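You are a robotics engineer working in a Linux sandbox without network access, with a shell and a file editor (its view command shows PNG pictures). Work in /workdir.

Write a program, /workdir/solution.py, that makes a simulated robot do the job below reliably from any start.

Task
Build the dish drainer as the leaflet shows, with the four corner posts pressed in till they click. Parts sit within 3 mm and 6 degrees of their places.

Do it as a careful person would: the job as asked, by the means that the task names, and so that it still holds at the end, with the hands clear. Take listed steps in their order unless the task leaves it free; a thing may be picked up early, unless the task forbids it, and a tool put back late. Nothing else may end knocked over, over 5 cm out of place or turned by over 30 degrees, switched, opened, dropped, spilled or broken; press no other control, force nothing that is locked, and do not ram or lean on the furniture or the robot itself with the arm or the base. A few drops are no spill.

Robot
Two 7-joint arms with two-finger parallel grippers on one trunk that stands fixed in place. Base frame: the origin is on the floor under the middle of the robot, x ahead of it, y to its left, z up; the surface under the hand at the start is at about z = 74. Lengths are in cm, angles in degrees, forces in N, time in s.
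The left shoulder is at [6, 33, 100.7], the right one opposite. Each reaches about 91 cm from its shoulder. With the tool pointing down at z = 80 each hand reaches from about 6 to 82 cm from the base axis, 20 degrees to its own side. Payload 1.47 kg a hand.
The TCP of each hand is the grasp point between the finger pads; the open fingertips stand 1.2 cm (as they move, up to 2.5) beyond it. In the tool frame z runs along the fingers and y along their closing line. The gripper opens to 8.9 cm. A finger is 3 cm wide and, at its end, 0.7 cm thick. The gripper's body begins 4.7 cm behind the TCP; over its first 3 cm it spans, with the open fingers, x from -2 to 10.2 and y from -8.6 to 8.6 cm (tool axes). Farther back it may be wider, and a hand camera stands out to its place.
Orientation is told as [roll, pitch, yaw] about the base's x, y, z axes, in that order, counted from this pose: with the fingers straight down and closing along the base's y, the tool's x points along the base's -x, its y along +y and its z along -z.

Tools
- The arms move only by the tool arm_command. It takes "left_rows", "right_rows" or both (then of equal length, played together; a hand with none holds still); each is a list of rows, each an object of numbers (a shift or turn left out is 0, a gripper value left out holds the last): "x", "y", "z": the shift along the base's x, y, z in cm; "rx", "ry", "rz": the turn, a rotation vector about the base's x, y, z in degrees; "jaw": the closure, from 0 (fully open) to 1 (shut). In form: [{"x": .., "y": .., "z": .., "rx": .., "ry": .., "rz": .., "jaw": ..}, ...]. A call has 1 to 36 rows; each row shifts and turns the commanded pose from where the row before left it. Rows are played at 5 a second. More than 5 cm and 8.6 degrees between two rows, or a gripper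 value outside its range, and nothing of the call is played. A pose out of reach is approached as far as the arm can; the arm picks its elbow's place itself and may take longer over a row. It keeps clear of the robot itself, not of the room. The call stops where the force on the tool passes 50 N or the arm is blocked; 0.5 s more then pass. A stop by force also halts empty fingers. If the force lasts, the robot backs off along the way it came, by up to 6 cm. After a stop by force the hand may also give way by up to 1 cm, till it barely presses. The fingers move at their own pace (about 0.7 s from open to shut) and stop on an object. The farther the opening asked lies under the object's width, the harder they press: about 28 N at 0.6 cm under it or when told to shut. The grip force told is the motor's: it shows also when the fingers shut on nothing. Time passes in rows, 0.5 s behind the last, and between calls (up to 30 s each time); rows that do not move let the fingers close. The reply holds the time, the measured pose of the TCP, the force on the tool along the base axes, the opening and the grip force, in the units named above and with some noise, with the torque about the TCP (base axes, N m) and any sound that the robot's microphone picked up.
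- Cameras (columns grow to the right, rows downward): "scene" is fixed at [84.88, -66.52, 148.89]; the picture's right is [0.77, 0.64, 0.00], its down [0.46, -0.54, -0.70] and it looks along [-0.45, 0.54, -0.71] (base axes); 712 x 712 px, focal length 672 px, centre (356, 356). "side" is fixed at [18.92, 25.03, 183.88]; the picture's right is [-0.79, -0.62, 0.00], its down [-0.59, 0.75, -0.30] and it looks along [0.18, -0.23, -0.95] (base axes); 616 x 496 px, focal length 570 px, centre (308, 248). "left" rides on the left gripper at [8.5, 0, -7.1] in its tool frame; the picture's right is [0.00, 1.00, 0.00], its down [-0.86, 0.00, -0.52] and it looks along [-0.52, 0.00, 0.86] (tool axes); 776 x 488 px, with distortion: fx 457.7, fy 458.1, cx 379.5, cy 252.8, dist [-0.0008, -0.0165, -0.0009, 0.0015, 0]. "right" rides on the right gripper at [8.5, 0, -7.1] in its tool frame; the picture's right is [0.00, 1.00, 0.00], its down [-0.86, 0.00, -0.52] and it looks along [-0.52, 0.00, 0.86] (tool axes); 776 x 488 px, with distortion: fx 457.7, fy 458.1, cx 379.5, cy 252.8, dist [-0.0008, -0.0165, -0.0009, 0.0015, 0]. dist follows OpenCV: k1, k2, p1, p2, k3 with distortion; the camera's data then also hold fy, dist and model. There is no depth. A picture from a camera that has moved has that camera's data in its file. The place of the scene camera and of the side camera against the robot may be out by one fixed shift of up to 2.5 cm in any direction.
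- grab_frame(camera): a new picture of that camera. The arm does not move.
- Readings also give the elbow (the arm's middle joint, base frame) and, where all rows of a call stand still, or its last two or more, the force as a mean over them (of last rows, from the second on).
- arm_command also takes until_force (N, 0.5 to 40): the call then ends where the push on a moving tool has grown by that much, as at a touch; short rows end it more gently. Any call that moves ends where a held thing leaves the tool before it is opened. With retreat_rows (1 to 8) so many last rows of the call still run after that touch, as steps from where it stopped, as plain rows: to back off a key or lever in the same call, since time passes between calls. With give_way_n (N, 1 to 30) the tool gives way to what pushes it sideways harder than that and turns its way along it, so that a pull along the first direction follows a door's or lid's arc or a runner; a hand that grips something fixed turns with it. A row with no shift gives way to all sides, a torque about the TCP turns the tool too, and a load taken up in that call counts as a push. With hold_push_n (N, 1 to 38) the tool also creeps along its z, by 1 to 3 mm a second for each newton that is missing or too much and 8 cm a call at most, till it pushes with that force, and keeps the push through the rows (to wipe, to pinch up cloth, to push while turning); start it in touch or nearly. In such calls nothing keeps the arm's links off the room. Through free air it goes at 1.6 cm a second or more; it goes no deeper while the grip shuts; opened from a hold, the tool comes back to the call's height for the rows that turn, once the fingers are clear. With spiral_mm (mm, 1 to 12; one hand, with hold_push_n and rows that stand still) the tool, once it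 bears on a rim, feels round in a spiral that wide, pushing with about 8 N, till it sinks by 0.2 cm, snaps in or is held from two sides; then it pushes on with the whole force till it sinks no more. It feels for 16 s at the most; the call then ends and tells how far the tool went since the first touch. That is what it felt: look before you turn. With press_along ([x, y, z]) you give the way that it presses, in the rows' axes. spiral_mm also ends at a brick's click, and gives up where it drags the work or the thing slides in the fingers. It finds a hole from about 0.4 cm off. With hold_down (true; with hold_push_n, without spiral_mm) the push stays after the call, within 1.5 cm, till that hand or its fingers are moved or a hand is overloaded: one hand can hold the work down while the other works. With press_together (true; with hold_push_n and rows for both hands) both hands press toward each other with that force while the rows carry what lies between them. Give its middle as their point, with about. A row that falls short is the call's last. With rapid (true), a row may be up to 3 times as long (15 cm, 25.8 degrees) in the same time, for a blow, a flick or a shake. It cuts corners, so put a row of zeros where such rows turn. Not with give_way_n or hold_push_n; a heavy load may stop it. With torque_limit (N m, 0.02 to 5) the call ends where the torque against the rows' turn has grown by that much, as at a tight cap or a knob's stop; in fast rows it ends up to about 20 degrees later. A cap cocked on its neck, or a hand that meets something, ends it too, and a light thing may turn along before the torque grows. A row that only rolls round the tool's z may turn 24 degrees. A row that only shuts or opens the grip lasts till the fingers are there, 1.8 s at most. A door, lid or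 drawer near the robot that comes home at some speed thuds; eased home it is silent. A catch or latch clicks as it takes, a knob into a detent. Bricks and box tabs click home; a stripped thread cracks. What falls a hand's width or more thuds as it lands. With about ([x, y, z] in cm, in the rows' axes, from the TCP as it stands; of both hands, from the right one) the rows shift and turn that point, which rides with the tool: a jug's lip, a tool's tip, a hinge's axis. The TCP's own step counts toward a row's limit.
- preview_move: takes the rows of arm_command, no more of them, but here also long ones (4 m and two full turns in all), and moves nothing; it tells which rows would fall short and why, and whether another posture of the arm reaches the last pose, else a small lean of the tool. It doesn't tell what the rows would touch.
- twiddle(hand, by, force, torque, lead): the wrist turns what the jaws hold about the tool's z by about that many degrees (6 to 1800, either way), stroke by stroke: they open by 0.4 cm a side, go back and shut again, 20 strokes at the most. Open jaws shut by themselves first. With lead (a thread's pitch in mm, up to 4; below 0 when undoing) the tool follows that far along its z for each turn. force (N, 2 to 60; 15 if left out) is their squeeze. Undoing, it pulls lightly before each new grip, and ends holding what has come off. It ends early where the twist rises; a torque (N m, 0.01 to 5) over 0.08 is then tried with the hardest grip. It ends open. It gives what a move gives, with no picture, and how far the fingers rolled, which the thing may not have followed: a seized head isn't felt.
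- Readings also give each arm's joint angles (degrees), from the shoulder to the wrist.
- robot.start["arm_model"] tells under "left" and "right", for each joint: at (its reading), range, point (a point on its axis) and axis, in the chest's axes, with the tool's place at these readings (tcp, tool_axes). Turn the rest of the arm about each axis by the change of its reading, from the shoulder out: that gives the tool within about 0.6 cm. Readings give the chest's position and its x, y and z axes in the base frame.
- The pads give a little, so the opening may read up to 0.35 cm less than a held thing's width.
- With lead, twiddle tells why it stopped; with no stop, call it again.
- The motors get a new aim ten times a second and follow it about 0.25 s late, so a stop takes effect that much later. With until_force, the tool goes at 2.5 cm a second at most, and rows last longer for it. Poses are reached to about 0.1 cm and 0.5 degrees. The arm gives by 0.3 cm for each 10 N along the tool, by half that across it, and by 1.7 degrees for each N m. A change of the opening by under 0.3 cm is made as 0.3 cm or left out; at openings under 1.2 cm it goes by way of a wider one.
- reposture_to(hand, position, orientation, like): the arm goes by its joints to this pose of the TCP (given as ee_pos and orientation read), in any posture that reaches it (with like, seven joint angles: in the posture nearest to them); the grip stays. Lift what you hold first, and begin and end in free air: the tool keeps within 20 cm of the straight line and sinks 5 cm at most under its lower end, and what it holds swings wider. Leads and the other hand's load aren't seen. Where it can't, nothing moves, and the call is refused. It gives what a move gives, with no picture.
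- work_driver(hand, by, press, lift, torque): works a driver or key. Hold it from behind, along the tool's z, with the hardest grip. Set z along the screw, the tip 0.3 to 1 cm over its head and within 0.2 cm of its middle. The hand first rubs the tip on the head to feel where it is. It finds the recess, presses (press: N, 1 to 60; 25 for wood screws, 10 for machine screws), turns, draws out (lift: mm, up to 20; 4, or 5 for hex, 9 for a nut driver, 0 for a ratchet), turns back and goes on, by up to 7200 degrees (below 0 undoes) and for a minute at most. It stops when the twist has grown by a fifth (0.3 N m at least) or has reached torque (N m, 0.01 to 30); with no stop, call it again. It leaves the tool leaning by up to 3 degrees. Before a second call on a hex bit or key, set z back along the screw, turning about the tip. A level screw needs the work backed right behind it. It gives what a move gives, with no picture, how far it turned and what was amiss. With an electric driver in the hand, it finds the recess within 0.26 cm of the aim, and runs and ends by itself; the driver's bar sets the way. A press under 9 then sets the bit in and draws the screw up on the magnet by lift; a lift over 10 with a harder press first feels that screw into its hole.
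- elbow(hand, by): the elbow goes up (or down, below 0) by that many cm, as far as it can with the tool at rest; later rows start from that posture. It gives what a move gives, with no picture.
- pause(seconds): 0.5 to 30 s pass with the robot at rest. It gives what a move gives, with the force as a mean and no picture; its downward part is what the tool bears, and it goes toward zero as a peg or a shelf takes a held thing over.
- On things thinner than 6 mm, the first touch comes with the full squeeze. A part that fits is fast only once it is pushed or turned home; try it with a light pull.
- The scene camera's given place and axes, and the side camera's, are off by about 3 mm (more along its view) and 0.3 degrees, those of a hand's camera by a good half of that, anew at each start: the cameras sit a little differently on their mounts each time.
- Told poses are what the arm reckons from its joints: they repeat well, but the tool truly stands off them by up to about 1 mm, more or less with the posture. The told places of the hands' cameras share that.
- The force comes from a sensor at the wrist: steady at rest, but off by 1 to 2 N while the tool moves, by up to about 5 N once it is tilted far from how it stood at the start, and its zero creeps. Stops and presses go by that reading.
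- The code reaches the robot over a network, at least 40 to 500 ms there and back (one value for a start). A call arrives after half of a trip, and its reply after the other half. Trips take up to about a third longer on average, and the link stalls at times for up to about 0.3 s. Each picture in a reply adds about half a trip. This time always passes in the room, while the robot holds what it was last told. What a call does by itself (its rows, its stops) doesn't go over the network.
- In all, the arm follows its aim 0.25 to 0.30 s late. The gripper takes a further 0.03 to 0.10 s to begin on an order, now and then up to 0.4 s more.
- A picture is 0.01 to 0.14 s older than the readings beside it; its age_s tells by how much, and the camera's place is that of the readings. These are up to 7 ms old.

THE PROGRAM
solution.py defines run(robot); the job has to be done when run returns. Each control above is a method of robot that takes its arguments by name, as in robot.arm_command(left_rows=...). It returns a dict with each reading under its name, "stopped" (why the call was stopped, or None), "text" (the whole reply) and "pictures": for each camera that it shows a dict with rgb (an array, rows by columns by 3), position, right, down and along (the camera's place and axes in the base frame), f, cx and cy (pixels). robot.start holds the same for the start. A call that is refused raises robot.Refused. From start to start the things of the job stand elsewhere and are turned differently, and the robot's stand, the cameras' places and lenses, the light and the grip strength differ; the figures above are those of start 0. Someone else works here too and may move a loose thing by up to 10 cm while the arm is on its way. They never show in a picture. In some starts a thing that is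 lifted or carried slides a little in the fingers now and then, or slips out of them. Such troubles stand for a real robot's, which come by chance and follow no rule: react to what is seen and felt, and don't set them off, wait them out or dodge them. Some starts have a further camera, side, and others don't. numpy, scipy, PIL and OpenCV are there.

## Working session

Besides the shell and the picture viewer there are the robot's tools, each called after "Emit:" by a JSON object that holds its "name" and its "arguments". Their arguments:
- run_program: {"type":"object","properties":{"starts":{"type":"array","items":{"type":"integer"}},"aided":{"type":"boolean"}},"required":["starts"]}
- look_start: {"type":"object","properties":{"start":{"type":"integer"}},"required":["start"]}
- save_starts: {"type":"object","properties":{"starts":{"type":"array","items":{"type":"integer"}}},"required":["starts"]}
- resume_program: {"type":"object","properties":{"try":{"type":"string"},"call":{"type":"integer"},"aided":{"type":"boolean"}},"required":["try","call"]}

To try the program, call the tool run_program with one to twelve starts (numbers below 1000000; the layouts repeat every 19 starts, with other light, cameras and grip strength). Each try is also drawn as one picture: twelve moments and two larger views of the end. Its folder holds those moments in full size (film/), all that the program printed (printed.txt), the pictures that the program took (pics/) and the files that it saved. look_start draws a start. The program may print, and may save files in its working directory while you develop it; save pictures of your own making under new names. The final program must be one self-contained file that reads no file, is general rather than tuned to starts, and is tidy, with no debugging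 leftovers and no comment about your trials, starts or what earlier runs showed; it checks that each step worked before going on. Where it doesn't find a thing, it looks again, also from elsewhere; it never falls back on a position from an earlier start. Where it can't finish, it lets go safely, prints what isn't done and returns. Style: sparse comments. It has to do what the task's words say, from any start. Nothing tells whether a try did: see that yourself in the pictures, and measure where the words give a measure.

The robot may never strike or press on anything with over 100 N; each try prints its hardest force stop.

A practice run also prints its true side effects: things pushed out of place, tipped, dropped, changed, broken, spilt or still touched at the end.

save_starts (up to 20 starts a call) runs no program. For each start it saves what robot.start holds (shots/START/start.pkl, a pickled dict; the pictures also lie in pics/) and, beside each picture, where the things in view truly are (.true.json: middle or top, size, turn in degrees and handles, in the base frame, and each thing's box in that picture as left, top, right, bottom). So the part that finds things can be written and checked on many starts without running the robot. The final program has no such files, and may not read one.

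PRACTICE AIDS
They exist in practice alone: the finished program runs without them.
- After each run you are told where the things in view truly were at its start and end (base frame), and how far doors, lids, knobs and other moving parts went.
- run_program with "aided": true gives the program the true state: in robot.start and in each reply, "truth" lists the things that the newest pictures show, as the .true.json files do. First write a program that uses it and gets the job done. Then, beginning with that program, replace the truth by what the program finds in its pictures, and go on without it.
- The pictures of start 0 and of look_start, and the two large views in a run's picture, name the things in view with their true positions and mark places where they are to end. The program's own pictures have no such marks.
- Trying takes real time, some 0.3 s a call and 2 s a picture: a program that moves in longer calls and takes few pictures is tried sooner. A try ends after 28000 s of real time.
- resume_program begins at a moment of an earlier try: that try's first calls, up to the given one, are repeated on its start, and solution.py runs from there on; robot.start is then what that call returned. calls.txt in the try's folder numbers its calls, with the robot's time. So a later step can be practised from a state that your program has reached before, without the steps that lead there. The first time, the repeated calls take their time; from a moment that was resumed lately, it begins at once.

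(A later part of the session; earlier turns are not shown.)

```bash
cd /workdir && cat src/50_arm.py src/60_plan.py
```

```text
# ---------------------------------------------------------------- the arms

UPRIGHT = np.diag([-1., 1., -1., 1.])
OPEN = 8.9


class Trouble(Exception):
    """A step did not go as planned."""


class Lost(Exception):
    """The job cannot go on."""


def lean_of(T):
    return unit(np.cross(T[:3, 2], EZ)) * np.radians(angle(T[:3, 2], -EZ))


def heading(T):
    """The tool's yaw with its lean taken out."""
    return np.degrees(np.arctan2(-T[1, 0] - T[0, 1], T[1, 1] - T[0, 0]))


def tool_at(state):
    """The tool's pose from position, heading and lean."""
    return shifted(twist(np.r_[0, 0, 0, state[4:]]) @ frame(yaw=state[3]) @ UPRIGHT, state[:3])


class Arm:
    def __init__(self, robot, side, arms):
        self.robot, self.side, self.arms = robot, side, arms
        self.sign = 1 if side == 'left' else -1
        self.shoulder = np.add(robot.start['chest position'], robot.start['arm_model'][side]['point'][1])
        self.lens = Body(None, np.eye(4))
        self.read(robot.start)
        self.mount, self.looks = inv(self.T) @ told_camera(robot.start['pictures'][side]), 1
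        self.limit, self.wall, self.heard = 99., 50., ''

    def read(self, reply):
        self.T = frame(reply[self.side + '_ee_pos'], *reply[self.side + '_orientation'][::-1]) @ UPRIGHT
        self.width = reply[self.side + '_grip_width']
        self.force = np.array(reply[self.side + '_contact_force'])
        self.elbow = reply[self.side + '_elbow'] - self.shoulder
        self.roll = 180 + self.sign * reply[self.side + '_joint angles'][6]

    def pose(self, view=None):
        return self.T if view is None else view.hands[self.side][0]

    def view(self, picture):
        return View(picture, self.lens, {a.side: (a.T, a.width) for a in self.arms})

    def look(self):
        """Takes a picture; the camera's place tells the hand's pose more finely than the readings do."""
        picture = self.robot.grab_frame(camera=self.side)['pictures'][self.side]
        self.looks += 1
        self.mount = self.mount @ twist(untwist(inv(self.T @ self.mount) @ told_camera(picture)) / self.looks)
        self.T = told_camera(picture) @ inv(self.mount)
        return self.view(picture)

    def wrist(self, T):
        """The way from the shoulder to the wrist joint."""
        z = T[:3, 2]
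        d = T[:3, 3] - 24.7 * z - self.shoulder
        return d - 7.6 * unit(d - (d @ z) * z)

    def bearing(self, T):
        d = self.wrist(T)
        return np.degrees(np.arctan2(d[1], d[0]))

    def spare(self, T):
        return 63.9 - norm(self.wrist(T))

    def near_wall(self, T):
        """Whether the raised elbow would stick out too far toward the wall."""
        w = self.wrist(T)
        rise = np.arctan2(w[2], norm(w[:2])) + np.arccos(np.clip((w @ w - 348) / (59.5 * norm(w)), -1, 1))
        return self.shoulder[1] + min(0, 29.8 * np.cos(rise)) * unit(w[:2])[1] > max(self.wall - 18, self.shoulder[1] + .5)

    def winding(self, T):
        """How far the last joint stands from the middle of its range."""
        return wrap(heading(T) - self.bearing(T) - 180)

    def strain(self, T):
        """The cost of working at T and of lifting from there."""
        if T[2, 2] > -.52 or -self.sign * T[1, 3] > self.limit or self.near_wall(shifted(T, 7 * EZ)):
            return np.inf
        spare, winding = min(self.spare(T), self.spare(shifted(T, 7 * EZ))), abs(self.winding(T))
        return np.inf if spare < 0 or winding > 152 else max(0, 3 - spare) / 3 + max(0, winding - 70) / 60

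    def within_reach(self, T):
        while self.spare(T) < 0 and T[0, 3] > 25:
            T = shifted(T, -.2 * unit(self.wrist(T) * (1, 1, 0)))
        while self.near_wall(T):
            T = shifted(T, (.2, .1, 0))
        return T

    def path(self, goal, step):
        """Poses on the straight way to goal; the hand turns the way round that its last joint allows."""
        a, b = (np.r_[T[:3, 3], heading(T), lean_of(T)] for T in (self.T, goal))
        if abs(wrap(b[3] - a[3])) < 8:
            b[3] = a[3] + wrap(b[3] - a[3])
        else:
            middle = self.bearing(self.T) + self.roll
            a[3], b[3] = middle + wrap(a[3] - middle), self.bearing(goal) + 180 + self.winding(goal)
        n = max(1, norm((b - a)[:3]) / step, (abs(b[3] - a[3]) + np.degrees(norm((b - a)[4:]))) / 8)
        return [tool_at(s) for s in np.linspace(a, b, int(np.ceil(n)) + 1)[1:]]

    def call(self, control, **arguments):
        reply = getattr(self.robot, control)(**arguments)
        for arm in self.arms:
            arm.read(reply)
        self.heard += str(reply.get('heard', ''))
        return reply['stopped']

    def follow(self, poses, step=4.5, **options):
        """Moves through the poses; returns why the move was stopped, or None. The arm aims in
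        steps of 1 mm and half a degree, so shifts are rounded and very small turns left out."""
        moves = np.array([np.r_[(B - A)[:3, 3], np.degrees(untwist(B @ inv(A))[3:])] for A, B in zip([self.T] + poses, poses)])
        moves[-1, :3] += moves[:, :3].sum(0).round(1) - moves[:, :3].sum(0)
        if np.abs(moves[:, 3:]).sum(0).max() < .3:
            moves[:, 3:] = 0
        rows = []
        for move in moves:
            n = int(np.ceil(max(norm(move[:3]) / step, norm(move[3:]) / 8.4, .1)))
            rows += [dict(zip(('x', 'y', 'z', 'rx', 'ry', 'rz'), map(float, move / n)))] * n
        for i in range(0, len(rows), 36):
            if stopped := self.call('arm_command', **{self.side + '_rows': rows[i:i + 36]}, **options):
                return stopped

    def shift(self, d, step=2., **options):
        return self.follow([shifted(self.T, d)], step, **options)

    def jaw(self, width):
        self.call('arm_command', **{self.side + '_rows': [dict(jaw=float(np.clip(1 - width / OPEN, 0, 1)))]})

    def feel_in(self, width):
        return self.call('arm_command', **{self.side + '_rows': [dict(z=0)] * 2}, hold_push_n=8, spiral_mm=width, press_along=[0, 0, -1])

    def raise_elbow(self):
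        """The elbow drifts sideways as the arm works, and could swing out into the room."""
        last, allowed = np.inf, 2 if self.shoulder[1] + self.elbow[1] > self.wall - 15 else 6
        while allowed < (drift := abs(self.elbow @ unit(np.cross(EZ, self.wrist(self.T))))) < last - 1:
            last = drift
            self.call('elbow', hand=self.side, by=8)

    def fly(self, poses):
        """Follows a long way through free air, minding the elbow where the arm folds."""
        folded = 36 if self.shoulder[1] > self.wall - 25 else 27
        cuts = [i for i, T in enumerate(poses) if i == 0 or i % 3 == 0 and norm(self.wrist(T)[:2]) < folded]
        for i, j in zip(cuts, cuts[1:] + [len(poses)]):
            self.raise_elbow()
            if stopped := self.follow(poses[i:j]):
                raise Trouble(stopped)
        if norm((self.T - poses[-1])[:3, 3]) > 1 or norm(untwist(inv(self.T) @ poses[-1])[3:]) > .07:
            dbg('SHORT', self.T, poses[-1])
            raise Trouble('a pose was out of reach')


# ---------------------------------------------------------------- choosing grips

# A grasp holds the tool's pose on the part. A rough one only serves to pass the part on or set it
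# down anew; for a shallow one the fingertips have to go right down to where the part lies.
Grasp = namedtuple('Grasp', 'cost pose width rough shallow')
Plan = namedtuple('Plan', 'cost part slot arm grasp take leave opening', defaults=[None] * 7)


class Slot(Body):
    """A place for a part, which goes down by depth from where it first meets it.
    One without a parent is in the air, where the other hand takes the part over."""

    def __init__(self, kind, local, parent, depth=0.):
        super().__init__(kind, local, parent)
        self.depth = depth


@functools.cache
def symmetries(kind):
    flips = (0, 180) if kind in BARS + ('divider',) else (0,)
    return [turned(np.eye(4), frame(yaw=yaw, roll=flip), SHAPES[kind].middle)
            for yaw in range(0, 360, 15 if kind in ('post', 'peg') else 180) for flip in flips]


def apart(part, slot):
    """How far a part is from a place: the shift of its middle and its turn."""
    errors = (untwist(inv(slot.pose() @ S) @ part.pose()) for S in symmetries(part.kind))
    return norm(part.middle() - slot.middle()), min(np.degrees(norm(e[3:5 if part.kind in ('post', 'peg') else 6])) for e in errors)


@functools.cache
def bearings(kind):
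    """The ways to hold a part out so that the two hands can meet on it, each from its own side."""
    found = []
    for tilt, R in itertools.product((45, 0), Rotation.create_group('O').as_rotvec()):
        T = frame(roll=tilt) @ twist(np.r_[0, 0, 0, R]) @ frame(-SHAPES[kind].middle)
        if not any(np.allclose(T @ S, U, atol=.01) for S in symmetries(kind) for U in found):
            found.append(T)
    return found


@functools.cache
def grasps(kind):
    found = []

    def add(F, width, cost=0., depth=1.1, leans=(0, 12, 24, 35, 45, -12, -24, -40), rolls=(0,), rough=False):
        """The jaws close along F's y, and the fingertips come down to its origin."""
        for lean, roll in itertools.product(leans, rolls):
            a, b = np.radians(np.abs([lean, roll]))
            G = F @ frame((0, -roll / 130, depth * np.cos(a) + 1.5 * np.sin(a) + (width / 2 + 1.15) * np.sin(b)), 0, lean, roll)
            price = cost + (lean / 22) ** 2 * (1 if lean > 0 else 3) + (roll / 10) ** 2
            found.append(Grasp(price, G @ UPRIGHT @ frame((0, 0, depth - finger_reach(width))), width, rough, depth < .3 or roll != 0))

    def lying(F, width, cost=0., depth=.5, leans=(0, 12, 24, -12)):
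        for yaw in (0, 180):
            add(F @ frame(yaw=yaw), width, cost, depth, leans, rough=True)

    if kind in BARS:
        hx, hy, hz = SHAPES[kind].solids[0][1]
        for x in np.array((0, -.3, .3, -.6, .6)) * hx:
            for low in (.15, .35, .7, 1.):
                add(frame((x, 0, low)), 2 * hy, abs(x) / 4 + 4 * (low - .15), .65)
            for low in (.4, 1.1):
                add(frame((x, low - hy, hz), roll=-90), 2 * hz, abs(x) / 8 + 2 * low, .65, (0, 12, 24, 35, -12), rough=True)
        for x in np.array((0, -.45, .45, -.86, .86)) * hx:
            add(frame((x, 0, .15)), 2 * hy, abs(x) / 4, .65, (0, 15, 30, 40), (-25, -20, -12, 12, 20, 25), True)
    elif kind == 'hoop':
        for lean in (0, 12, 24, 35, 45, -12, -24, -40):
            add(frame((0, 0, 5.95 - .012 * abs(lean)), 90), .6, leans=(lean,))
        for a, y in itertools.product((-25, 0, 30), (-4, 4)):
            leg = frame((0, 0, 4.05), roll=max(a, 0) * np.sign(y)) @ frame((-.18, y, min(a, 0) / 12), pitch=90)
            lying(leg, .6, abs(a) / 30, .2, (0, 8, 16, -8))
    elif kind == 'holder':
        add(frame((0, 0, 5), 90), 5.)
        lying(frame((0, 0, 2.6), 90) @ frame((1.8, 0, 0), pitch=90), 5., 0, 1.1)
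        lying(frame((0, 0, 2.6), pitch=90), 8.5, 3, 1.1)
        lying(frame((0, 0, 2.5), 90, roll=180), 5., 0, 1.1)
    elif kind == 'divider':
        for low, cost in ((6.6, 0), (7.4, 1), (8.1, 2)):
            add(frame((0, 0, low)), .3, cost)
        lying(frame((0, 0, 4), 90) @ frame((-.03, 0, 0), pitch=90), 4.25, 0, .15, (0, 8, -8))
    else:
        width, low, top = (1.4, 3.6, 5.4) if kind == 'post' else (1.3, 3.1, 4.8)
        add(frame((0, 0, low)), width)
        for z, cost in ((2, 0), (.9 if kind == 'post' else 1.3, 1), (top, 0)):
            lying(frame((.2 - width / 2, 0, z), pitch=90), width, cost)
    return sorted(found, key=lambda g: g.cost)


def release_width(grasp):
    return min(max(grasp.width + .8, 1.3), OPEN)


def way_out(T, in_air=False):
    """The direction in which open fingers slide off a part: straight back, or as nearly up as can be."""
    return -T[:3, 2] if in_air else unit(EZ - round(T[2, 1], 1) * T[:3, 1])


class Planner:
    """Finds the arm and the grasp that suit both where a part is and where it is to go.
    giver tells the arm that holds the part out, if any, with its pose and opening."""

    def __init__(self, arms, solids, failed, giver=None):
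        self.arms, self.solids, self.failed, self.giver = arms, solids, failed, giver
        self.choices, self.fits, self.around = (functools.cache(f) for f in (self._choices, self._fits, self._around))

    def in_air(self, body):
        return body.parent is None if isinstance(body, Slot) else bool(self.giver)

    def _choices(self, arm, body, g):
        T, G = body.pose(), grasps(body.kind)[g].pose
        tools = [T @ S @ G for S in symmetries(body.kind)]
        costs = [(arm.strain(U), s) for s, U in enumerate(tools) if not self.in_air(body) or -arm.sign * U[1, 2] > .35]
        return sorted(c for c in costs if c[0] < np.inf)

    def _around(self, body):
        solids = [s for s in self.solids if s[3] is not body]
        if self.giver and not isinstance(body, Slot):
            solids += [(T, half + .35, False, None) for T, half, _, _ in hand_solids(*self.giver[1:])]
        return Solids(solids).near(body.middle(), 24)

    def _fits(self, body, g, s, width):
        T = body.pose() @ symmetries(body.kind)[s] @ grasps(body.kind)[g].pose
        skin, need = hand_skin(width)
        way = way_out(T, self.in_air(body))
        return not any((self.around(body).least(put(T, skin) + rise * way, .6) < need).any() for rise in (0, 1, 2.5, 5))

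    def best(self, arm, body, g, widths):
        for extra, width in zip((0, 1.5), widths):
            for cost, s in self.choices(arm, body, g):
                if self.fits(body, g, s, width):
                    return cost + extra, symmetries(body.kind)[s] @ grasps(body.kind)[g].pose, width

    def plan(self, part, slot, rough=False):
        found = Plan(np.inf)
        arms = [arm for arm in self.arms if not self.giver or arm is not self.giver[0]]
        for (g, grasp), arm in itertools.product(enumerate(grasps(part.kind)), arms):
            cost = grasp.cost + 2 * self.failed.count((part, arm, g))
            if cost >= found.cost or grasp.rough > rough or not self.choices(arm, part, g) or not self.choices(arm, slot, g):
                continue
            if cost + self.choices(arm, part, g)[0][0] + self.choices(arm, slot, g)[0][0] < found.cost:
                take = self.best(arm, part, g, np.minimum(grasp.width + np.array([1.7, .9]), OPEN))
                leave = take and self.best(arm, slot, g, (release_width(grasp),))
                if leave and cost + take[0] + leave[0] < found.cost:
                    found = Plan(cost + take[0] + leave[0], part, slot, arm, g, take[1], leave[1], take[2])
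        return found

    def route(self, part, slot, spots, moves):
        """The first of so many moves that bring a part to its slot by way of spots, costed as a whole."""
        if moves == 1:
            return self.plan(part, slot)
        found = Plan(np.inf)
        for first in sorted((self.plan(part, spot, True) for spot in spots), key=lambda p: p.cost):
            if first.cost < found.cost:
                spot, width = first.slot, grasps(part.kind)[first.grasp].width
                giver = (first.arm, spot.pose() @ first.leave, width) if spot.parent is None else None
                then = Planner(self.arms, [s for s in self.solids if s[3] is not part], [], giver)
                cost = first.cost + then.route(Body(part.kind, spot.pose()), slot, spots, moves - 1).cost
                found = min(found, first._replace(cost=cost), key=lambda p: p.cost)
        return found
```

```bash
cd /workdir && cat src/70_job.py
```

```text
# ---------------------------------------------------------------- moving about and finding things

# What stands ready on each board, and how deep it sits there.
STOCK = dict(
    rack=[('hoop', frame((8, (i - 2.5) * 4.1, 1.2), 90), 2.2) for i in range(6)],
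    tray=[('divider', frame((-7, -1, 1.2), 90), 2.)] + [('rail', frame((0, y, 1)), 0) for y in (-7.4, -12.2)]
    + [(kind, frame((x, y, z)), depth) for kind, y, z, depth in (('peg', 5.5, 1.4, 1.2), ('post', 10.8, 1.2, 1.8))
       for x in (-10.5, -3.5, 3.5, 10.5)])


class Relief:
    """The heights of everything on the table, widened by 2 cm."""

    def __init__(self, bodies):
        self.z = np.full((140, 200), TABLE + 3, np.float32)
        for body in bodies:
            P = put(body.pose(), body.shape.skin)
            np.maximum.at(self.z, self.cells(P), P[:, 2])
        self.z = cv2.dilate(self.z, np.ones((5, 5)))

    def cells(self, P):
        return tuple(np.clip((P[:, :2] + (0, 100)).round().astype(int), 0, (139, 199)).T)

    def lift(self, P):
        return (self.z[self.cells(P)] - P[:, 2]).max() + 1.2


def hand_on(part):
    return part.parent if isinstance(part.parent, Arm) else None


class Bench:
    """What is known of the table, and the moves that need only that."""

    def __init__(self, robot):
        self.robot, self.arms, self.bodies, self.homes, self.boards = robot, [], [], [], []
        self.arms += [Arm(robot, side, self.arms) for side in ('right', 'left')]
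        self.centre = np.array([55, 0, TABLE])

    def add(self, kind, local, parent=None):
        self.bodies.append(Body(kind, local, parent))
        return self.bodies[-1]

    def but(self, bodies):
        return [b for b in self.bodies if b not in bodies]

    def family(self, body):
        """The fixture that a body stands on, and all that sits firmly on it."""
        root = body.line()[-1]
        return root, [b for b in self.bodies if root in b.line() and (b.kind, root.kind) != ('hoop', 'base')]

    def other(self, arm):
        return self.arms[1 - self.arms.index(arm)]

    def outline(self, arm):
        """Points on a hand and its load, in the tool frame; the load may have slid."""
        load = [put(b.local, b.shape.skin) + slid * EZ for b in self.bodies if b.parent is arm for slid in (0, 1.8)]
        return np.vstack([hand_skin(round(arm.width, 1))[0]] + load)

    def relief(self):
        return Relief([b for b in self.bodies if not hand_on(b)])

    def travel(self, arm, goal):
        """Goes up as far as needed, across and down."""
        skin, relief, way = self.outline(arm), self.relief(), [arm.T] + arm.path(goal, 4.4)
        poses, height = way, 0
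        for _ in range(3):
            lifts = [(T[2, 3], relief.lift(put(T, skin))) for T in poses]
            height = max([height] + [z + lift for z, lift in lifts if lift > .01])
            poses = [arm.within_reach(shifted(T, max(0, height - T[2, 3]) * EZ)) for T in way]
        arm.fly(poses[:1] + poses + [poses[-1], goal])

    def gap(self, arm, T):
        """How far a hand at T would stay from the other hand, across the table."""
        own, far = (arm.sign * put(U, hand_skin(round(a.width, 1))[0])[:, 1] for a, U in ((arm, T), (self.other(arm), self.other(arm).T)))
        return own.min() - far.max()

    def make_way(self, arm, goal=None):
        """Parks the other arm beside the work, half stretched, unless it is clear of a given goal."""
        other = self.other(arm)
        y = self.centre[1] + (47 if other.sign > 0 else -55)
        spot = frame((other.shoulder[0] + np.sqrt(max(400, 47 ** 2 - (y - other.shoulder[1]) ** 2)), y, 103), 180) @ UPRIGHT
        if norm((other.T - spot)[:3, 3]) > 3 and (goal is None or min(self.gap(arm, goal), self.gap(arm, arm.T)) < 4):
            self.travel(other, spot)

    def station(self, arm, point, distance, yaw, pitch):
        """The pose from which a hand's camera shows a point, as near to the asked one as the arm can get."""
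        T = frame(yaw=yaw, pitch=pitch) @ UPRIGHT
        skin, relief = self.outline(arm), self.relief()
        T = shifted(T, point - put(T @ arm.mount, distance * EZ))
        for _ in range(2):
            P = put(T, skin)
            T = arm.within_reach(shifted(T, (0, min(0, arm.wall - 2 - P[:, 1].max()), max(0, relief.lift(P)))))
        return T

    def peer(self, arm, point, distance, winding, pitch):
        d = point - arm.shoulder
        self.travel(arm, self.station(arm, point, distance, np.degrees(np.arctan2(d[1], d[0])) + 180 + winding, pitch))
        return arm.look()

    def watch(self, arm, point):
        """Brings the other hand's camera to look at a point from the side."""
        other = self.other(arm)
        if other.width < 8:
            other.jaw(OPEN)
        for distance in (36, 42, 48, 54, 60):
            T = self.station(other, point, distance, arm.sign * (58 if point[0] > 52 else 115), -24)
            if self.gap(other, T) > 7:
                break
        if norm((other.T - T)[:3, 3]) > 4:
            self.travel(other, T)

    def look_round(self, arm, point, distance):
        """Three pictures of a point from different sides."""
        self.make_way(arm)
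        stations = ((-100, 5), (0, 15), (100, 5))[::1 if arm.winding(arm.T) < 0 else -1]
        return [self.peer(arm, point, distance, winding, pitch) for winding, pitch in stations]

    def locate(self, root, views, half, spread, tone=0.):
        """Finds the base, a board or the leaflet near its supposed pose. Tells whether it fits there."""
        group, others = self.family(root)[1], [b for b in self.bodies if root not in b.line()]
        top, yaws = TopView(views, root.local[:3, 3], half, others), yaw_of(root.local) + np.arange(-spread, spread + 1, 1.5)
        root.local = propose(top, root.kind, [frame((0, 0, TABLE))], yaws, tone, 1)[0][1]
        fit(views, [root], [level(root, .5, 2)], self.bodies, .5)
        share = fit(views, group, [level(root, .2, 1)] + [Free(v.slack, .04, 0) for v in views], self.bodies, .3)[root][0]
        dbg('fixture', root.kind, root.local, share)
        return share > .45

    def relocate(self, root, arm, point):
        for distance in (38, 46):
            if self.locate(root, self.look_round(arm, point, distance), 26, 45):
                return
        raise Lost(f'the {root.kind} is not to be found')

    def survey(self):
        right, left = self.arms
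        first = [arm.view(self.robot.start['pictures'][arm.side]) for arm in self.arms]
        base = self.base = self.add('base', frame(self.centre, -90))
        if not self.locate(base, first, (34, 36), 21):
            base.local = frame(self.centre, -90)
            self.relocate(base, right, self.centre - (8, 0, 0))
        centre = self.centre = base.local[:3, 3].copy()
        right.limit, left.limit = centre[1] + 21, 29 - centre[1]
        right.wall = left.wall = centre[1] + 61
        leaflet, missing = self.add('leaflet', frame(centre + (16, 0, 0))), []
        for arm, kind, loose in zip(self.arms, ('tray', 'rack'), (['holder'], ['runner'] * 2)):
            views = self.look_round(arm, centre, 30)
            share = fit(views, [base], [Free(arm.lens, .25, .3), level(base, .3, .5)] + [Free(v.slack, .04, 0) for v in views], self.bodies, .5)
            dbg('lens', arm.lens.local, base.local, share[base])
            first += views
            middle = centre + (-2, arm.sign * 34, 0)
            views = self.look_round(arm, middle, 38)
            board = self.add(kind, frame(middle))
            self.boards.append(board)
            for part, local, depth in STOCK[kind]:
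                self.homes.append(Slot(part, local, board, depth))
                self.add(part, local, board)
            if not self.locate(board, views, 26, 24):
                board.local = frame(middle)
                self.relocate(board, arm, middle)
            for part in loose:
                rated, T = search(part, views, middle, 32, self.bodies)
                dbg('loose', part, T, rated)
                if rated > .55:
                    self.add(part, T)
                else:
                    missing.append((Body(part, frame(middle - (10, arm.sign * 14, 0))), arm))
        leaflet.local = frame(centre + (20, 0, 0))
        if not self.locate(leaflet, first, (14, 34), 12, 1):
            leaflet.local = frame(centre + (16, 0, 0))
        for part, arm in missing:
            self.find(part, arm)

    def find(self, part, arm):
        """Looks for a part that is not where it was believed to be: nearby, then all over the table."""
        last, self.bodies = part.pose(), self.but([part])
        near, best = np.r_[part.middle()[:2], TABLE + 1], (0., None)
        wide = sorted((self.centre + (-5, y, 1) for y in (-42, -15, 15, 42)), key=lambda p: norm(p - near))
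        for point, distance, half in [(near, 32, 22)] + [(p, 38, 28) for p in wide]:
            if -arm.sign * (point[1] - self.centre[1]) > 5:
                arm = self.other(arm)
            arm.jaw(OPEN)
            views = self.look_round(arm, point, distance)
            found = [settle_on(part.kind, last, views, self.bodies, .7)] if point is near else []
            best = max(best, *found, search(part.kind, views, point, half, self.bodies), key=lambda f: f[0])
            dbg('found', part.kind, *best)
            if best[0] > .55:
                break
        if best[0] < .4:
            raise Lost(f'a {part.kind} is not to be found')
        part.parent, part.local = None, best[1]
        self.bodies.append(part)


# ---------------------------------------------------------------- the job

# Where to try, against a slot's middle, when a part does not go in at once.
PROBES = [(0, 0, 0), (0, 0, 0), (0, .12, 0), (0, -.12, 0), (.14, 0, 0), (-.14, 0, 0), (0, 0, 0)]


class Job(Bench):
    def __init__(self, robot):
        super().__init__(robot)
        self.slots, self.placed, self.clicked, self.failed, self.plan = {}, {}, set(), [], None

    def planner(self, part=None):
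        room = [(frame((50, 0, TABLE - 10)), (100, 200, 10), False, None), (frame((50, self.arms[0].wall + 10, 100)), (100, 10, 100), False, None)]
        arm = part and hand_on(part)
        solids = room + [s for b in self.but(self.placed.values()) + list(self.placed) for s in b.solids()]
        return Planner(self.arms, solids, self.failed, arm and (arm, arm.T, arm.width))

    def spots(self, part):
        """Free places on the boards where a part can be set down."""
        spots = [home for home in self.homes if home.kind == part.kind and home.depth]
        if part.kind in BARS + ('holder',):
            places = [(-6, y, 0) for y in (-10, -5, 0, 5, 10)] + [(x, y, 90) for x in (-11, -7, -3) for y in (-3, 3)]
            spots += [Slot(part.kind, frame((x, y, 1), yaw), board) for board in self.boards for x, y, yaw in places]
        free = []
        for spot in spots:
            solids = [s for b in self.but([part]) for s in b.solids() if b is not spot.parent or not spot.depth and s[0][2, 3] > TABLE + 1]
            if Solids(solids).least(put(spot.pose(), spot.shape.skin), 1).min() > .9:
                free.append(spot)
        return free

    def meetings(self, part):
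        """Places in the air where a part can change hands."""
        relief = self.relief()
        poses = [shifted(T, (min(self.centre[0], 48), self.centre[1] / 2, 0)) for T in bearings(part.kind)]
        return [Slot(part.kind, shifted(T, (relief.lift(put(T, part.shape.skin)) + 5) * EZ), None) for T in poses]

    def choose(self, slots):
        parts = [b for b in self.but(self.placed.values()) if b.kind == slots[0].kind]
        parts = [p for p in parts if hand_on(p)] or parts
        planner = self.planner(parts[0])
        plans = [[planner.plan(p, s) for s in slots] for p in parts]
        costs = np.array([[min(p.cost, 99) for p in row] for row in plans])
        pairs = sorted(zip(*linear_sum_assignment(costs)), key=lambda k: costs[k])
        if costs[pairs[0]] < 99:
            return plans[pairs[0][0]][pairs[0][1]]
        for moves, (i, j) in itertools.product((2, 3), pairs):
            plan = planner.route(parts[i], slots[j], self.spots(parts[i]) + self.meetings(parts[i]), moves)
            if plan.arm:
                return plan
        raise Lost(f'no {slots[0].kind} can be gripped and brought to its place')

    def examine(self, plan):
        """Hovers over the part and makes sure of its pose. Tells whether the plan still holds."""
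        arm, part, giver = plan.arm, plan.part, hand_on(plan.part)
        before = part.pose()
        goal = before @ plan.take
        if giver:
            self.travel(arm, shifted(goal, 14 * way_out(goal, True)))
            views = [arm.look()]
            arm.shift(-9 * way_out(goal, True))
        elif part.parent is None:
            views = [self.peer(arm, part.middle(), 22, arm.winding(goal) - np.copysign(70, arm.winding(goal)), 0)]
            self.travel(arm, shifted(goal, 7 * EZ))
        else:
            views = []
            self.travel(arm, shifted(goal, 5 * EZ))
        views.append(arm.look())
        if giver:
            self.in_hand(part, views + [giver.look()], part.local, 5)
        elif part.parent is None:
            part.local = settle_on(part.kind, before, views, self.but([part]), .5)[1]
        else:
            root, group = self.family(part)
            own = dict(rail=level(part, .3, 1), divider=Free(part, (.1, .1, 0), (3, 0, 1))).get(part.kind, Free(part, (.02, .02, 0), .4))
            shares = fit(views, group, [level(root, .15, .2), own], self.bodies, .7 if part.kind == 'divider' else .3)
            if max(shares[root][0], shares[part][0]) < .4:
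                self.relocate(root, arm, root.local[:3, 3].copy())
                return False
        share = fit(views[-1:], [part], [], self.bodies)[part]
        dbg('pre', part.kind, share, 'moved', inv(before) @ part.pose(), 'local', part.local)
        if share[0] < .4:
            raise Trouble(f'the {part.kind} is no longer where it was')
        steady = norm(put(part.pose(), part.shape.skin) - put(before, part.shape.skin)).max() < .6
        if giver and not steady:
            arm.shift(9 * way_out(goal, True))
        return steady

    def pick(self, plan):
        arm, part, giver, grasp = plan.arm, plan.part, hand_on(plan.part), grasps(plan.part.kind)[plan.grasp]
        goal = part.pose() @ plan.take
        way, start = way_out(goal, giver), 2.5 if part.kind in BARS or grasp.rough else 4
        shallow = grasp.shallow and not giver
        if arm.follow(arm.path(shifted(goal, start * way), 3)) or arm.shift((.5 * shallow - start) * way, 1., until_force=6):
            dbg('BUMP', arm.T, goal)
            raise Trouble('the fingers met something')
        if shallow:
            growth = finger_reach(grasp.width) - finger_reach(plan.opening)
            arm.shift(-(.9 + growth) * way, .12, until_force=3)
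            arm.shift((.07 + growth) * way)
        arm.jaw(0)
        dbg(' grip', arm.width, arm.force, inv(goal) @ arm.T)
        if not -.25 < arm.width - grasp.width < (.6 if grasp.rough else .2):
            raise Trouble('the grip missed')
        part.attach(arm)
        if not grasp.rough:
            part.local = twist(untwist(part.local @ plan.take) * (1, 0, 1, 0, 1, 0)) @ inv(plan.take)
        if giver:
            giver.jaw(min(giver.width + 1.2, OPEN))
            giver.shift(14 * way_out(giver.T, True))
            self.make_way(arm)
        elif arm.shift(3 * EZ, 1.):
            raise Trouble('the lift was stopped')

    def in_hand(self, part, views, grasped, play):
        """Fits a held part, first as it was grasped and then slid or turned between the pads. Returns how
        well it shows and how it is now taken to be grasped, which changes only where it has plainly moved."""
        pivot = inv(grasped) @ frame(1.4 * EZ)

        def attempt(start, shift, turn):
            part.local = start
            share, count = fit(views, [part], [Free(part, shift, turn, pivot)], self.bodies, .3)[part]
            return (share - .35) * count, share, part.local

        slides = [shifted(grasped, z * EZ) for z in np.arange(-2, 2.1, .5)]
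        rounds = [slides] + [[grasped @ frame(x * EX) for x in np.arange(-12, 12.1, .6)]] * (part.kind in BARS)
        rounds += [[turned(T, frame(pitch=s * pitch), 1.4 * EZ) for T in slides for s in (-1, 1)] for pitch in (8, 16, 25)]
        steady = best = attempt(grasped, (.05, .03, 0), (.5, 0, .3))
        for starts in rounds:
            best = max(best, *(attempt(T, (.3, .05 * play, .3), (play, 4, play / 2)) for T in starts), key=lambda f: f[0])
            if best[1] > (.7 if part.kind in BARS else .6):
                break
        moved = best[0] > steady[0] + 4 and norm(put(best[2], part.shape.skin) - put(steady[2], part.shape.skin)).max() > .2
        dbg(' SLID' if moved else ' aim part', steady[:2], 'wide', best[:2], inv(pivot) @ inv(grasped) @ best[2] @ pivot)
        _, share, part.local = best if moved else steady
        return share, part.local if moved else grasped

    def aim(self, plan, grasped):
        """Looks at the held part and at its place with both cameras, and corrects both."""
        arm, part = plan.arm, plan.part
        if arm.width < grasps(part.kind)[plan.grasp].width - .2:
            raise Trouble(f'the {part.kind} has slipped out')
        own, side = views = arm.look(), self.other(arm).look()
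        root, group = self.family(plan.slot)
        hover = inv(root.local) @ shifted(arm.T, 3 * EZ)

        def anchor():
            shares = (fit([own], group, [level(root, .1, .1)], self.bodies, .3), fit([side], group, [Free(side.slack, .15, 0)], self.bodies, .3))
            dbg('  anchor', shares[0][root], shares[1][root], side.slack.local[:3, 3])
            return max(rating(*share[root]) for share in shares) > .4

        if not anchor():
            side.slack.local = np.eye(4)
            fit(views, group, [level(root, .5, 2)], self.bodies, 1.1)
            dbg(' aim again', root.local)
            if not anchor():
                self.relocate(root, arm, root.local[:3, 3].copy())
                self.travel(arm, root.local @ hover)
                self.watch(arm, part.middle())
                return self.aim(plan, grasped)
        return self.in_hand(part, views, grasped, 1)[1]

    def corner_first(self, arm, tool):
        """Dips one corner of the holder into the frame and draws it into the frame's corner."""
        corner = np.array([2.5, -4.25, 0])
        inward = -np.sign(corner)
        for offset, height, tilt, step in ((.25, 1.6, 1, 1.), (.25, .8, 1, .2), (-.14, .8, 1, .1), (-.14, .5, 1, .1), (-.04, .4, 0, .1)):
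            goal = tool(frame(offset * inward + height * EZ) @ turned(np.eye(4), frame(pitch=5 * tilt, roll=4 * tilt), corner))
            stopped = arm.follow(arm.path(goal, step), until_force=4) if height == .8 and offset > 0 else arm.follow(arm.path(goal, step))
            dbg('  corner', (arm.T - goal)[:3, 3], arm.force, bool(stopped))

    def lower(self, plan):
        """Lets the held part down into its slot, looking again and feeling for the way where it catches."""
        arm, part, slot = plan.arm, plan.part, plan.slot
        turn, grasped = plan.leave @ inv(plan.take), part.local

        def tool(offset):
            return slot.pose() @ offset @ turn @ inv(part.local)

        hover = tool(frame((slot.depth + 4) * EZ))
        self.make_way(arm, hover)
        self.travel(arm, hover)
        self.watch(arm, slot.middle() + (slot.depth + 1) * EZ)
        grasped = self.aim(plan, grasped)
        for attempt, probe in enumerate(PROBES):
            for _ in range(2):
                if arm.follow(arm.path(tool(frame((slot.depth + .5) * EZ)), 2)):
                    raise Trouble('the way down was stopped')
                grasped = self.aim(plan, grasped)
                goal = tool(frame((slot.depth + .5) * EZ))
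                if np.abs(untwist(goal @ inv(arm.T))[3:]).max() < np.radians(.6) and norm((goal - arm.T)[:3, 3]) < .3:
                    break
            miss = (slot.pose() @ frame(probe) - part.pose() @ inv(turn))[:3, 3] * (1, 1, 0)
            if part.kind == 'holder' and slot.depth:
                self.corner_first(arm, tool)
            elif np.abs(miss).max() > .05:
                arm.shift(miss)
            seat = tool(np.eye(4))[2, 3]
            stopped = arm.shift((seat - 1 - arm.T[2, 3]) * EZ, .25, until_force=6)
            dbg(' down', attempt, 'miss', miss[:2], 'short', arm.T[2, 3] - seat, arm.force, bool(stopped))
            if arm.T[2, 3] - seat > .3 and attempt == len(PROBES) - 1:
                arm.feel_in(3)
                dbg(' spiral', arm.T[2, 3] - seat)
            tips_below = max(0, part.shape.lowest(part.pose()) - put(arm.T, hand_skin(round(arm.width, 1))[0])[:, 2].min())
            if arm.T[2, 3] - seat < .3 + tips_below * (part.kind == 'runner') or not slot.depth:
                return
            arm.shift((seat + slot.depth + .5 - arm.T[2, 3]) * EZ, 1.)
        raise Trouble(f'the {part.kind} would not go in')

    def place(self, plan):
        arm, part, slot = plan.arm, plan.part, plan.slot
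        if slot.parent is None:
            self.make_way(arm)
            return self.travel(arm, slot.pose() @ plan.leave)
        arm.heard = ''
        self.lower(plan)
        if part.kind == 'post' and slot.parent is self.base:
            for force in (18, 35):
                if 'snap' not in arm.heard:
                    arm.shift(-1.5 * EZ, .15, until_force=force)
                    dbg(' press', force, arm.force, arm.heard)
            if 'snap' in arm.heard:
                self.clicked.add(slot)
        arm.jaw(.93 if part.kind == 'hoop' else release_width(grasps(part.kind)[plan.grasp]))
        dbg(' release', arm.width)
        part.parent, part.local = slot.parent, slot.local
        rises = [*np.arange(.3, 3.4, .3), 6] if part.kind == 'hoop' else [1.5, 3, 4.5, 6]
        arm.follow([shifted(arm.T, rise * way_out(arm.T)) for rise in rises])
        if not slot.depth:
            part.attach(None)

    def measure(self, slot, views):
        """Fits the part in a slot, within the play that it has there. Tells how well it shows."""
        part, found = self.placed[slot], []
        for lean in (0, -4, 4) if part.kind == 'hoop' else (0,):
            part.local = slot.local @ turned(np.eye(4), frame(pitch=lean), .8 * EZ)
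            play = Free(part, (.03, .03, 0), (.2, 2, .3), frame(.8 * EZ)) if part.kind == 'hoop' else Free(part, (.04, .04, 0), .3)
            found.append((*fit(views, [part], [play], self.bodies, .3)[part], part.local))
        share, count, part.local = max(found, key=lambda f: f[0])
        dbg(' check', part.kind, share, count, inv(slot.local) @ part.local)
        if part.kind not in ('hoop', 'holder'):
            part.local = slot.local
        return share, count

    def straighten(self, slot):
        """Sets the shut fingers on the crown of a leaning hoop and draws it upright."""
        hoop, plan = self.placed[slot], self.planner().plan(slot, slot)
        arm, rest = plan.arm, slot.pose() @ plan.take
        crown = put(inv(slot.pose()), put(slot.pose(), 4.05 * EZ) - 4.31 * rest[:3, 2])
        self.make_way(arm, rest)
        arm.jaw(0)
        self.travel(arm, shifted(rest, put(slot.pose(), crown) - put(rest, finger_reach(0) * EZ) + 4 * EZ))
        for attempt in range(5):
            view = arm.look()
            fit([view], self.family(slot)[1], [level(self.base, .1, .1)], self.bodies, .3)
            if self.measure(slot, [view])[0] < .4 or apart(hoop, slot)[1] < 2 or attempt == 4:
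                return
            top, across = put(hoop.pose(), crown), slot.pose()[:3, 0]
            arm.shift(top - put(arm.T, finger_reach(0) * EZ) + .8 * EZ)
            arm.shift(-1.4 * EZ, .12, until_force=3)
            dbg(' straighten', put(arm.T, finger_reach(0) * EZ) - top, arm.force)
            draw = (hoop.pose()[:3, 3] - top) @ across * across
            arm.follow([shifted(arm.T, share * draw - .12 * EZ) for share in (0, 0, *np.linspace(0, 1, 9))])
            dbg('  drawn', put(arm.T, finger_reach(0) * EZ) - put(slot.pose(), crown), arm.force)
            arm.follow([shifted(arm.T, z * EZ) for z in (.1, .2, .4, 2, 4)])

    def check(self, plan):
        arm, part, slot = plan.arm, plan.part, plan.slot
        view = arm.look()
        self.placed[slot] = part
        fit([view], self.family(slot)[1], [level(self.base, .1, .15)], self.bodies, .5 if part.kind == 'holder' else .3)
        if self.measure(slot, [view])[0] < .42:
            del self.placed[slot]
            raise Trouble(f'the {part.kind} does not show in its place')
        if part.kind == 'hoop' and apart(part, slot)[1] > 2:
            self.straighten(slot)

    def set_down(self, plan):
        """Puts the held part on the nearest free spot, to be gripped anew."""
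        arm, part = plan.arm, plan.part
        planner, width = self.planner(), release_width(grasps(part.kind)[plan.grasp])
        for spot in sorted(self.spots(part), key=lambda s: norm(s.middle() - part.middle())):
            if leave := planner.best(arm, spot, plan.grasp, (width,)):
                return self.place(plan._replace(slot=spot, leave=leave[1]))
        raise Lost(f'the {part.kind} cannot be set down')

    def recover(self, plan):
        arm, part, holder = plan.arm, plan.part, hand_on(plan.part)
        if holder is not arm:
            arm.jaw(plan.opening)
            arm.shift((12 if holder else 4) * way_out(arm.T, holder))
        if holder and holder.width > .15:
            return self.set_down(plan) if holder is arm else None
        if holder:
            part.attach(None)
            holder.shift(4 * way_out(holder.T))
        self.find(part, arm)
        for slot in self.slots[part.kind]:
            if slot not in self.placed and np.less(apart(part, slot), (.3, 6)).all():
                self.placed[slot], part.parent, part.local = part, slot.parent, slot.local

    def step(self, kind, depth, places):
        slots = self.slots.setdefault(kind, [Slot(kind, frame(p), parent, depth) for parent, p in places])
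        trouble = None
        while trouble or (todo := [s for s in slots if s not in self.placed]):
            try:
                if trouble:
                    self.recover(self.plan)
                    trouble = None
                    continue
                plan = self.plan = self.choose(todo)
                dbg('==', kind, plan.arm.side, plan.cost, plan.take, plan.slot.local, 'direct' if plan.slot in slots else 'VIA')
                if not hand_on(plan.part):
                    self.make_way(plan.arm, plan.part.parent and plan.part.pose() @ plan.take)
                plan.arm.jaw(plan.opening)
                if self.examine(plan):
                    self.pick(plan)
                    self.place(plan)
                    if plan.slot in slots:
                        self.check(plan)
            except Trouble as error:
                dbg('TROUBLE', str(error), self.plan.arm.T, self.plan.arm.width)
                trouble = error
                self.failed.append((self.plan.part, self.plan.arm, self.plan.grasp))
                if sum(f[0] is self.plan.part for f in self.failed) > 3 or len(self.failed) > 5:
                    raise Lost(f'{trouble}')
        return [self.placed[s] for s in slots]

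    def audit(self):
        """Looks the drainer over. Tells whether every part is in its place."""
        arm = self.plan.arm
        arm.jaw(OPEN)
        views = self.look_round(arm, self.base.middle() + 4 * EZ, 27)
        fit(views, self.family(self.base)[1], [level(self.base, .2, .3)] + [Free(v.slack, .04, 0) for v in views], self.bodies, .5)
        seen = {slot: self.measure(slot, views) for slot in self.placed}
        leaning = [slot for slot, part in self.placed.items() if part.kind == 'hoop' and apart(part, slot)[1] > 3]
        for slot in leaning:
            self.straighten(slot)
        return not leaning

    def build(self):
        base = self.base
        self.step('runner', 1.4, [(base, (RUNNER_X, s * RUNNER_Y, FLOOR)) for s in (-1, 1)])
        self.step('hoop', 1.6, [(base, (RUNNER_X + x, 0, FLOOR)) for x in HOOP_HOLES])
        holder, = self.step('holder', 1.2, [(base, (FRAME_X, 0, FLOOR))])
        self.step('divider', 8.2, [(holder, (0, 0, .3))])
        self.step('post', 1.75, [(base, (i * SOCKET_X, j * SOCKET_Y, FLOOR)) for i, j in SIGNS])
        rails = self.step('rail', 1.5, [(base, (0, s * SOCKET_Y, FLOOR + SHOULDER)) for s in (-1, 1)])
        self.step('peg', 1.2, [(rail, (x, 0, .2)) for rail in rails for x in PEG_HOLES])
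        for _ in range(3):
            if self.audit():
                break


def run(robot):
    job = Job(robot)
    job.survey()
    job.build()
```

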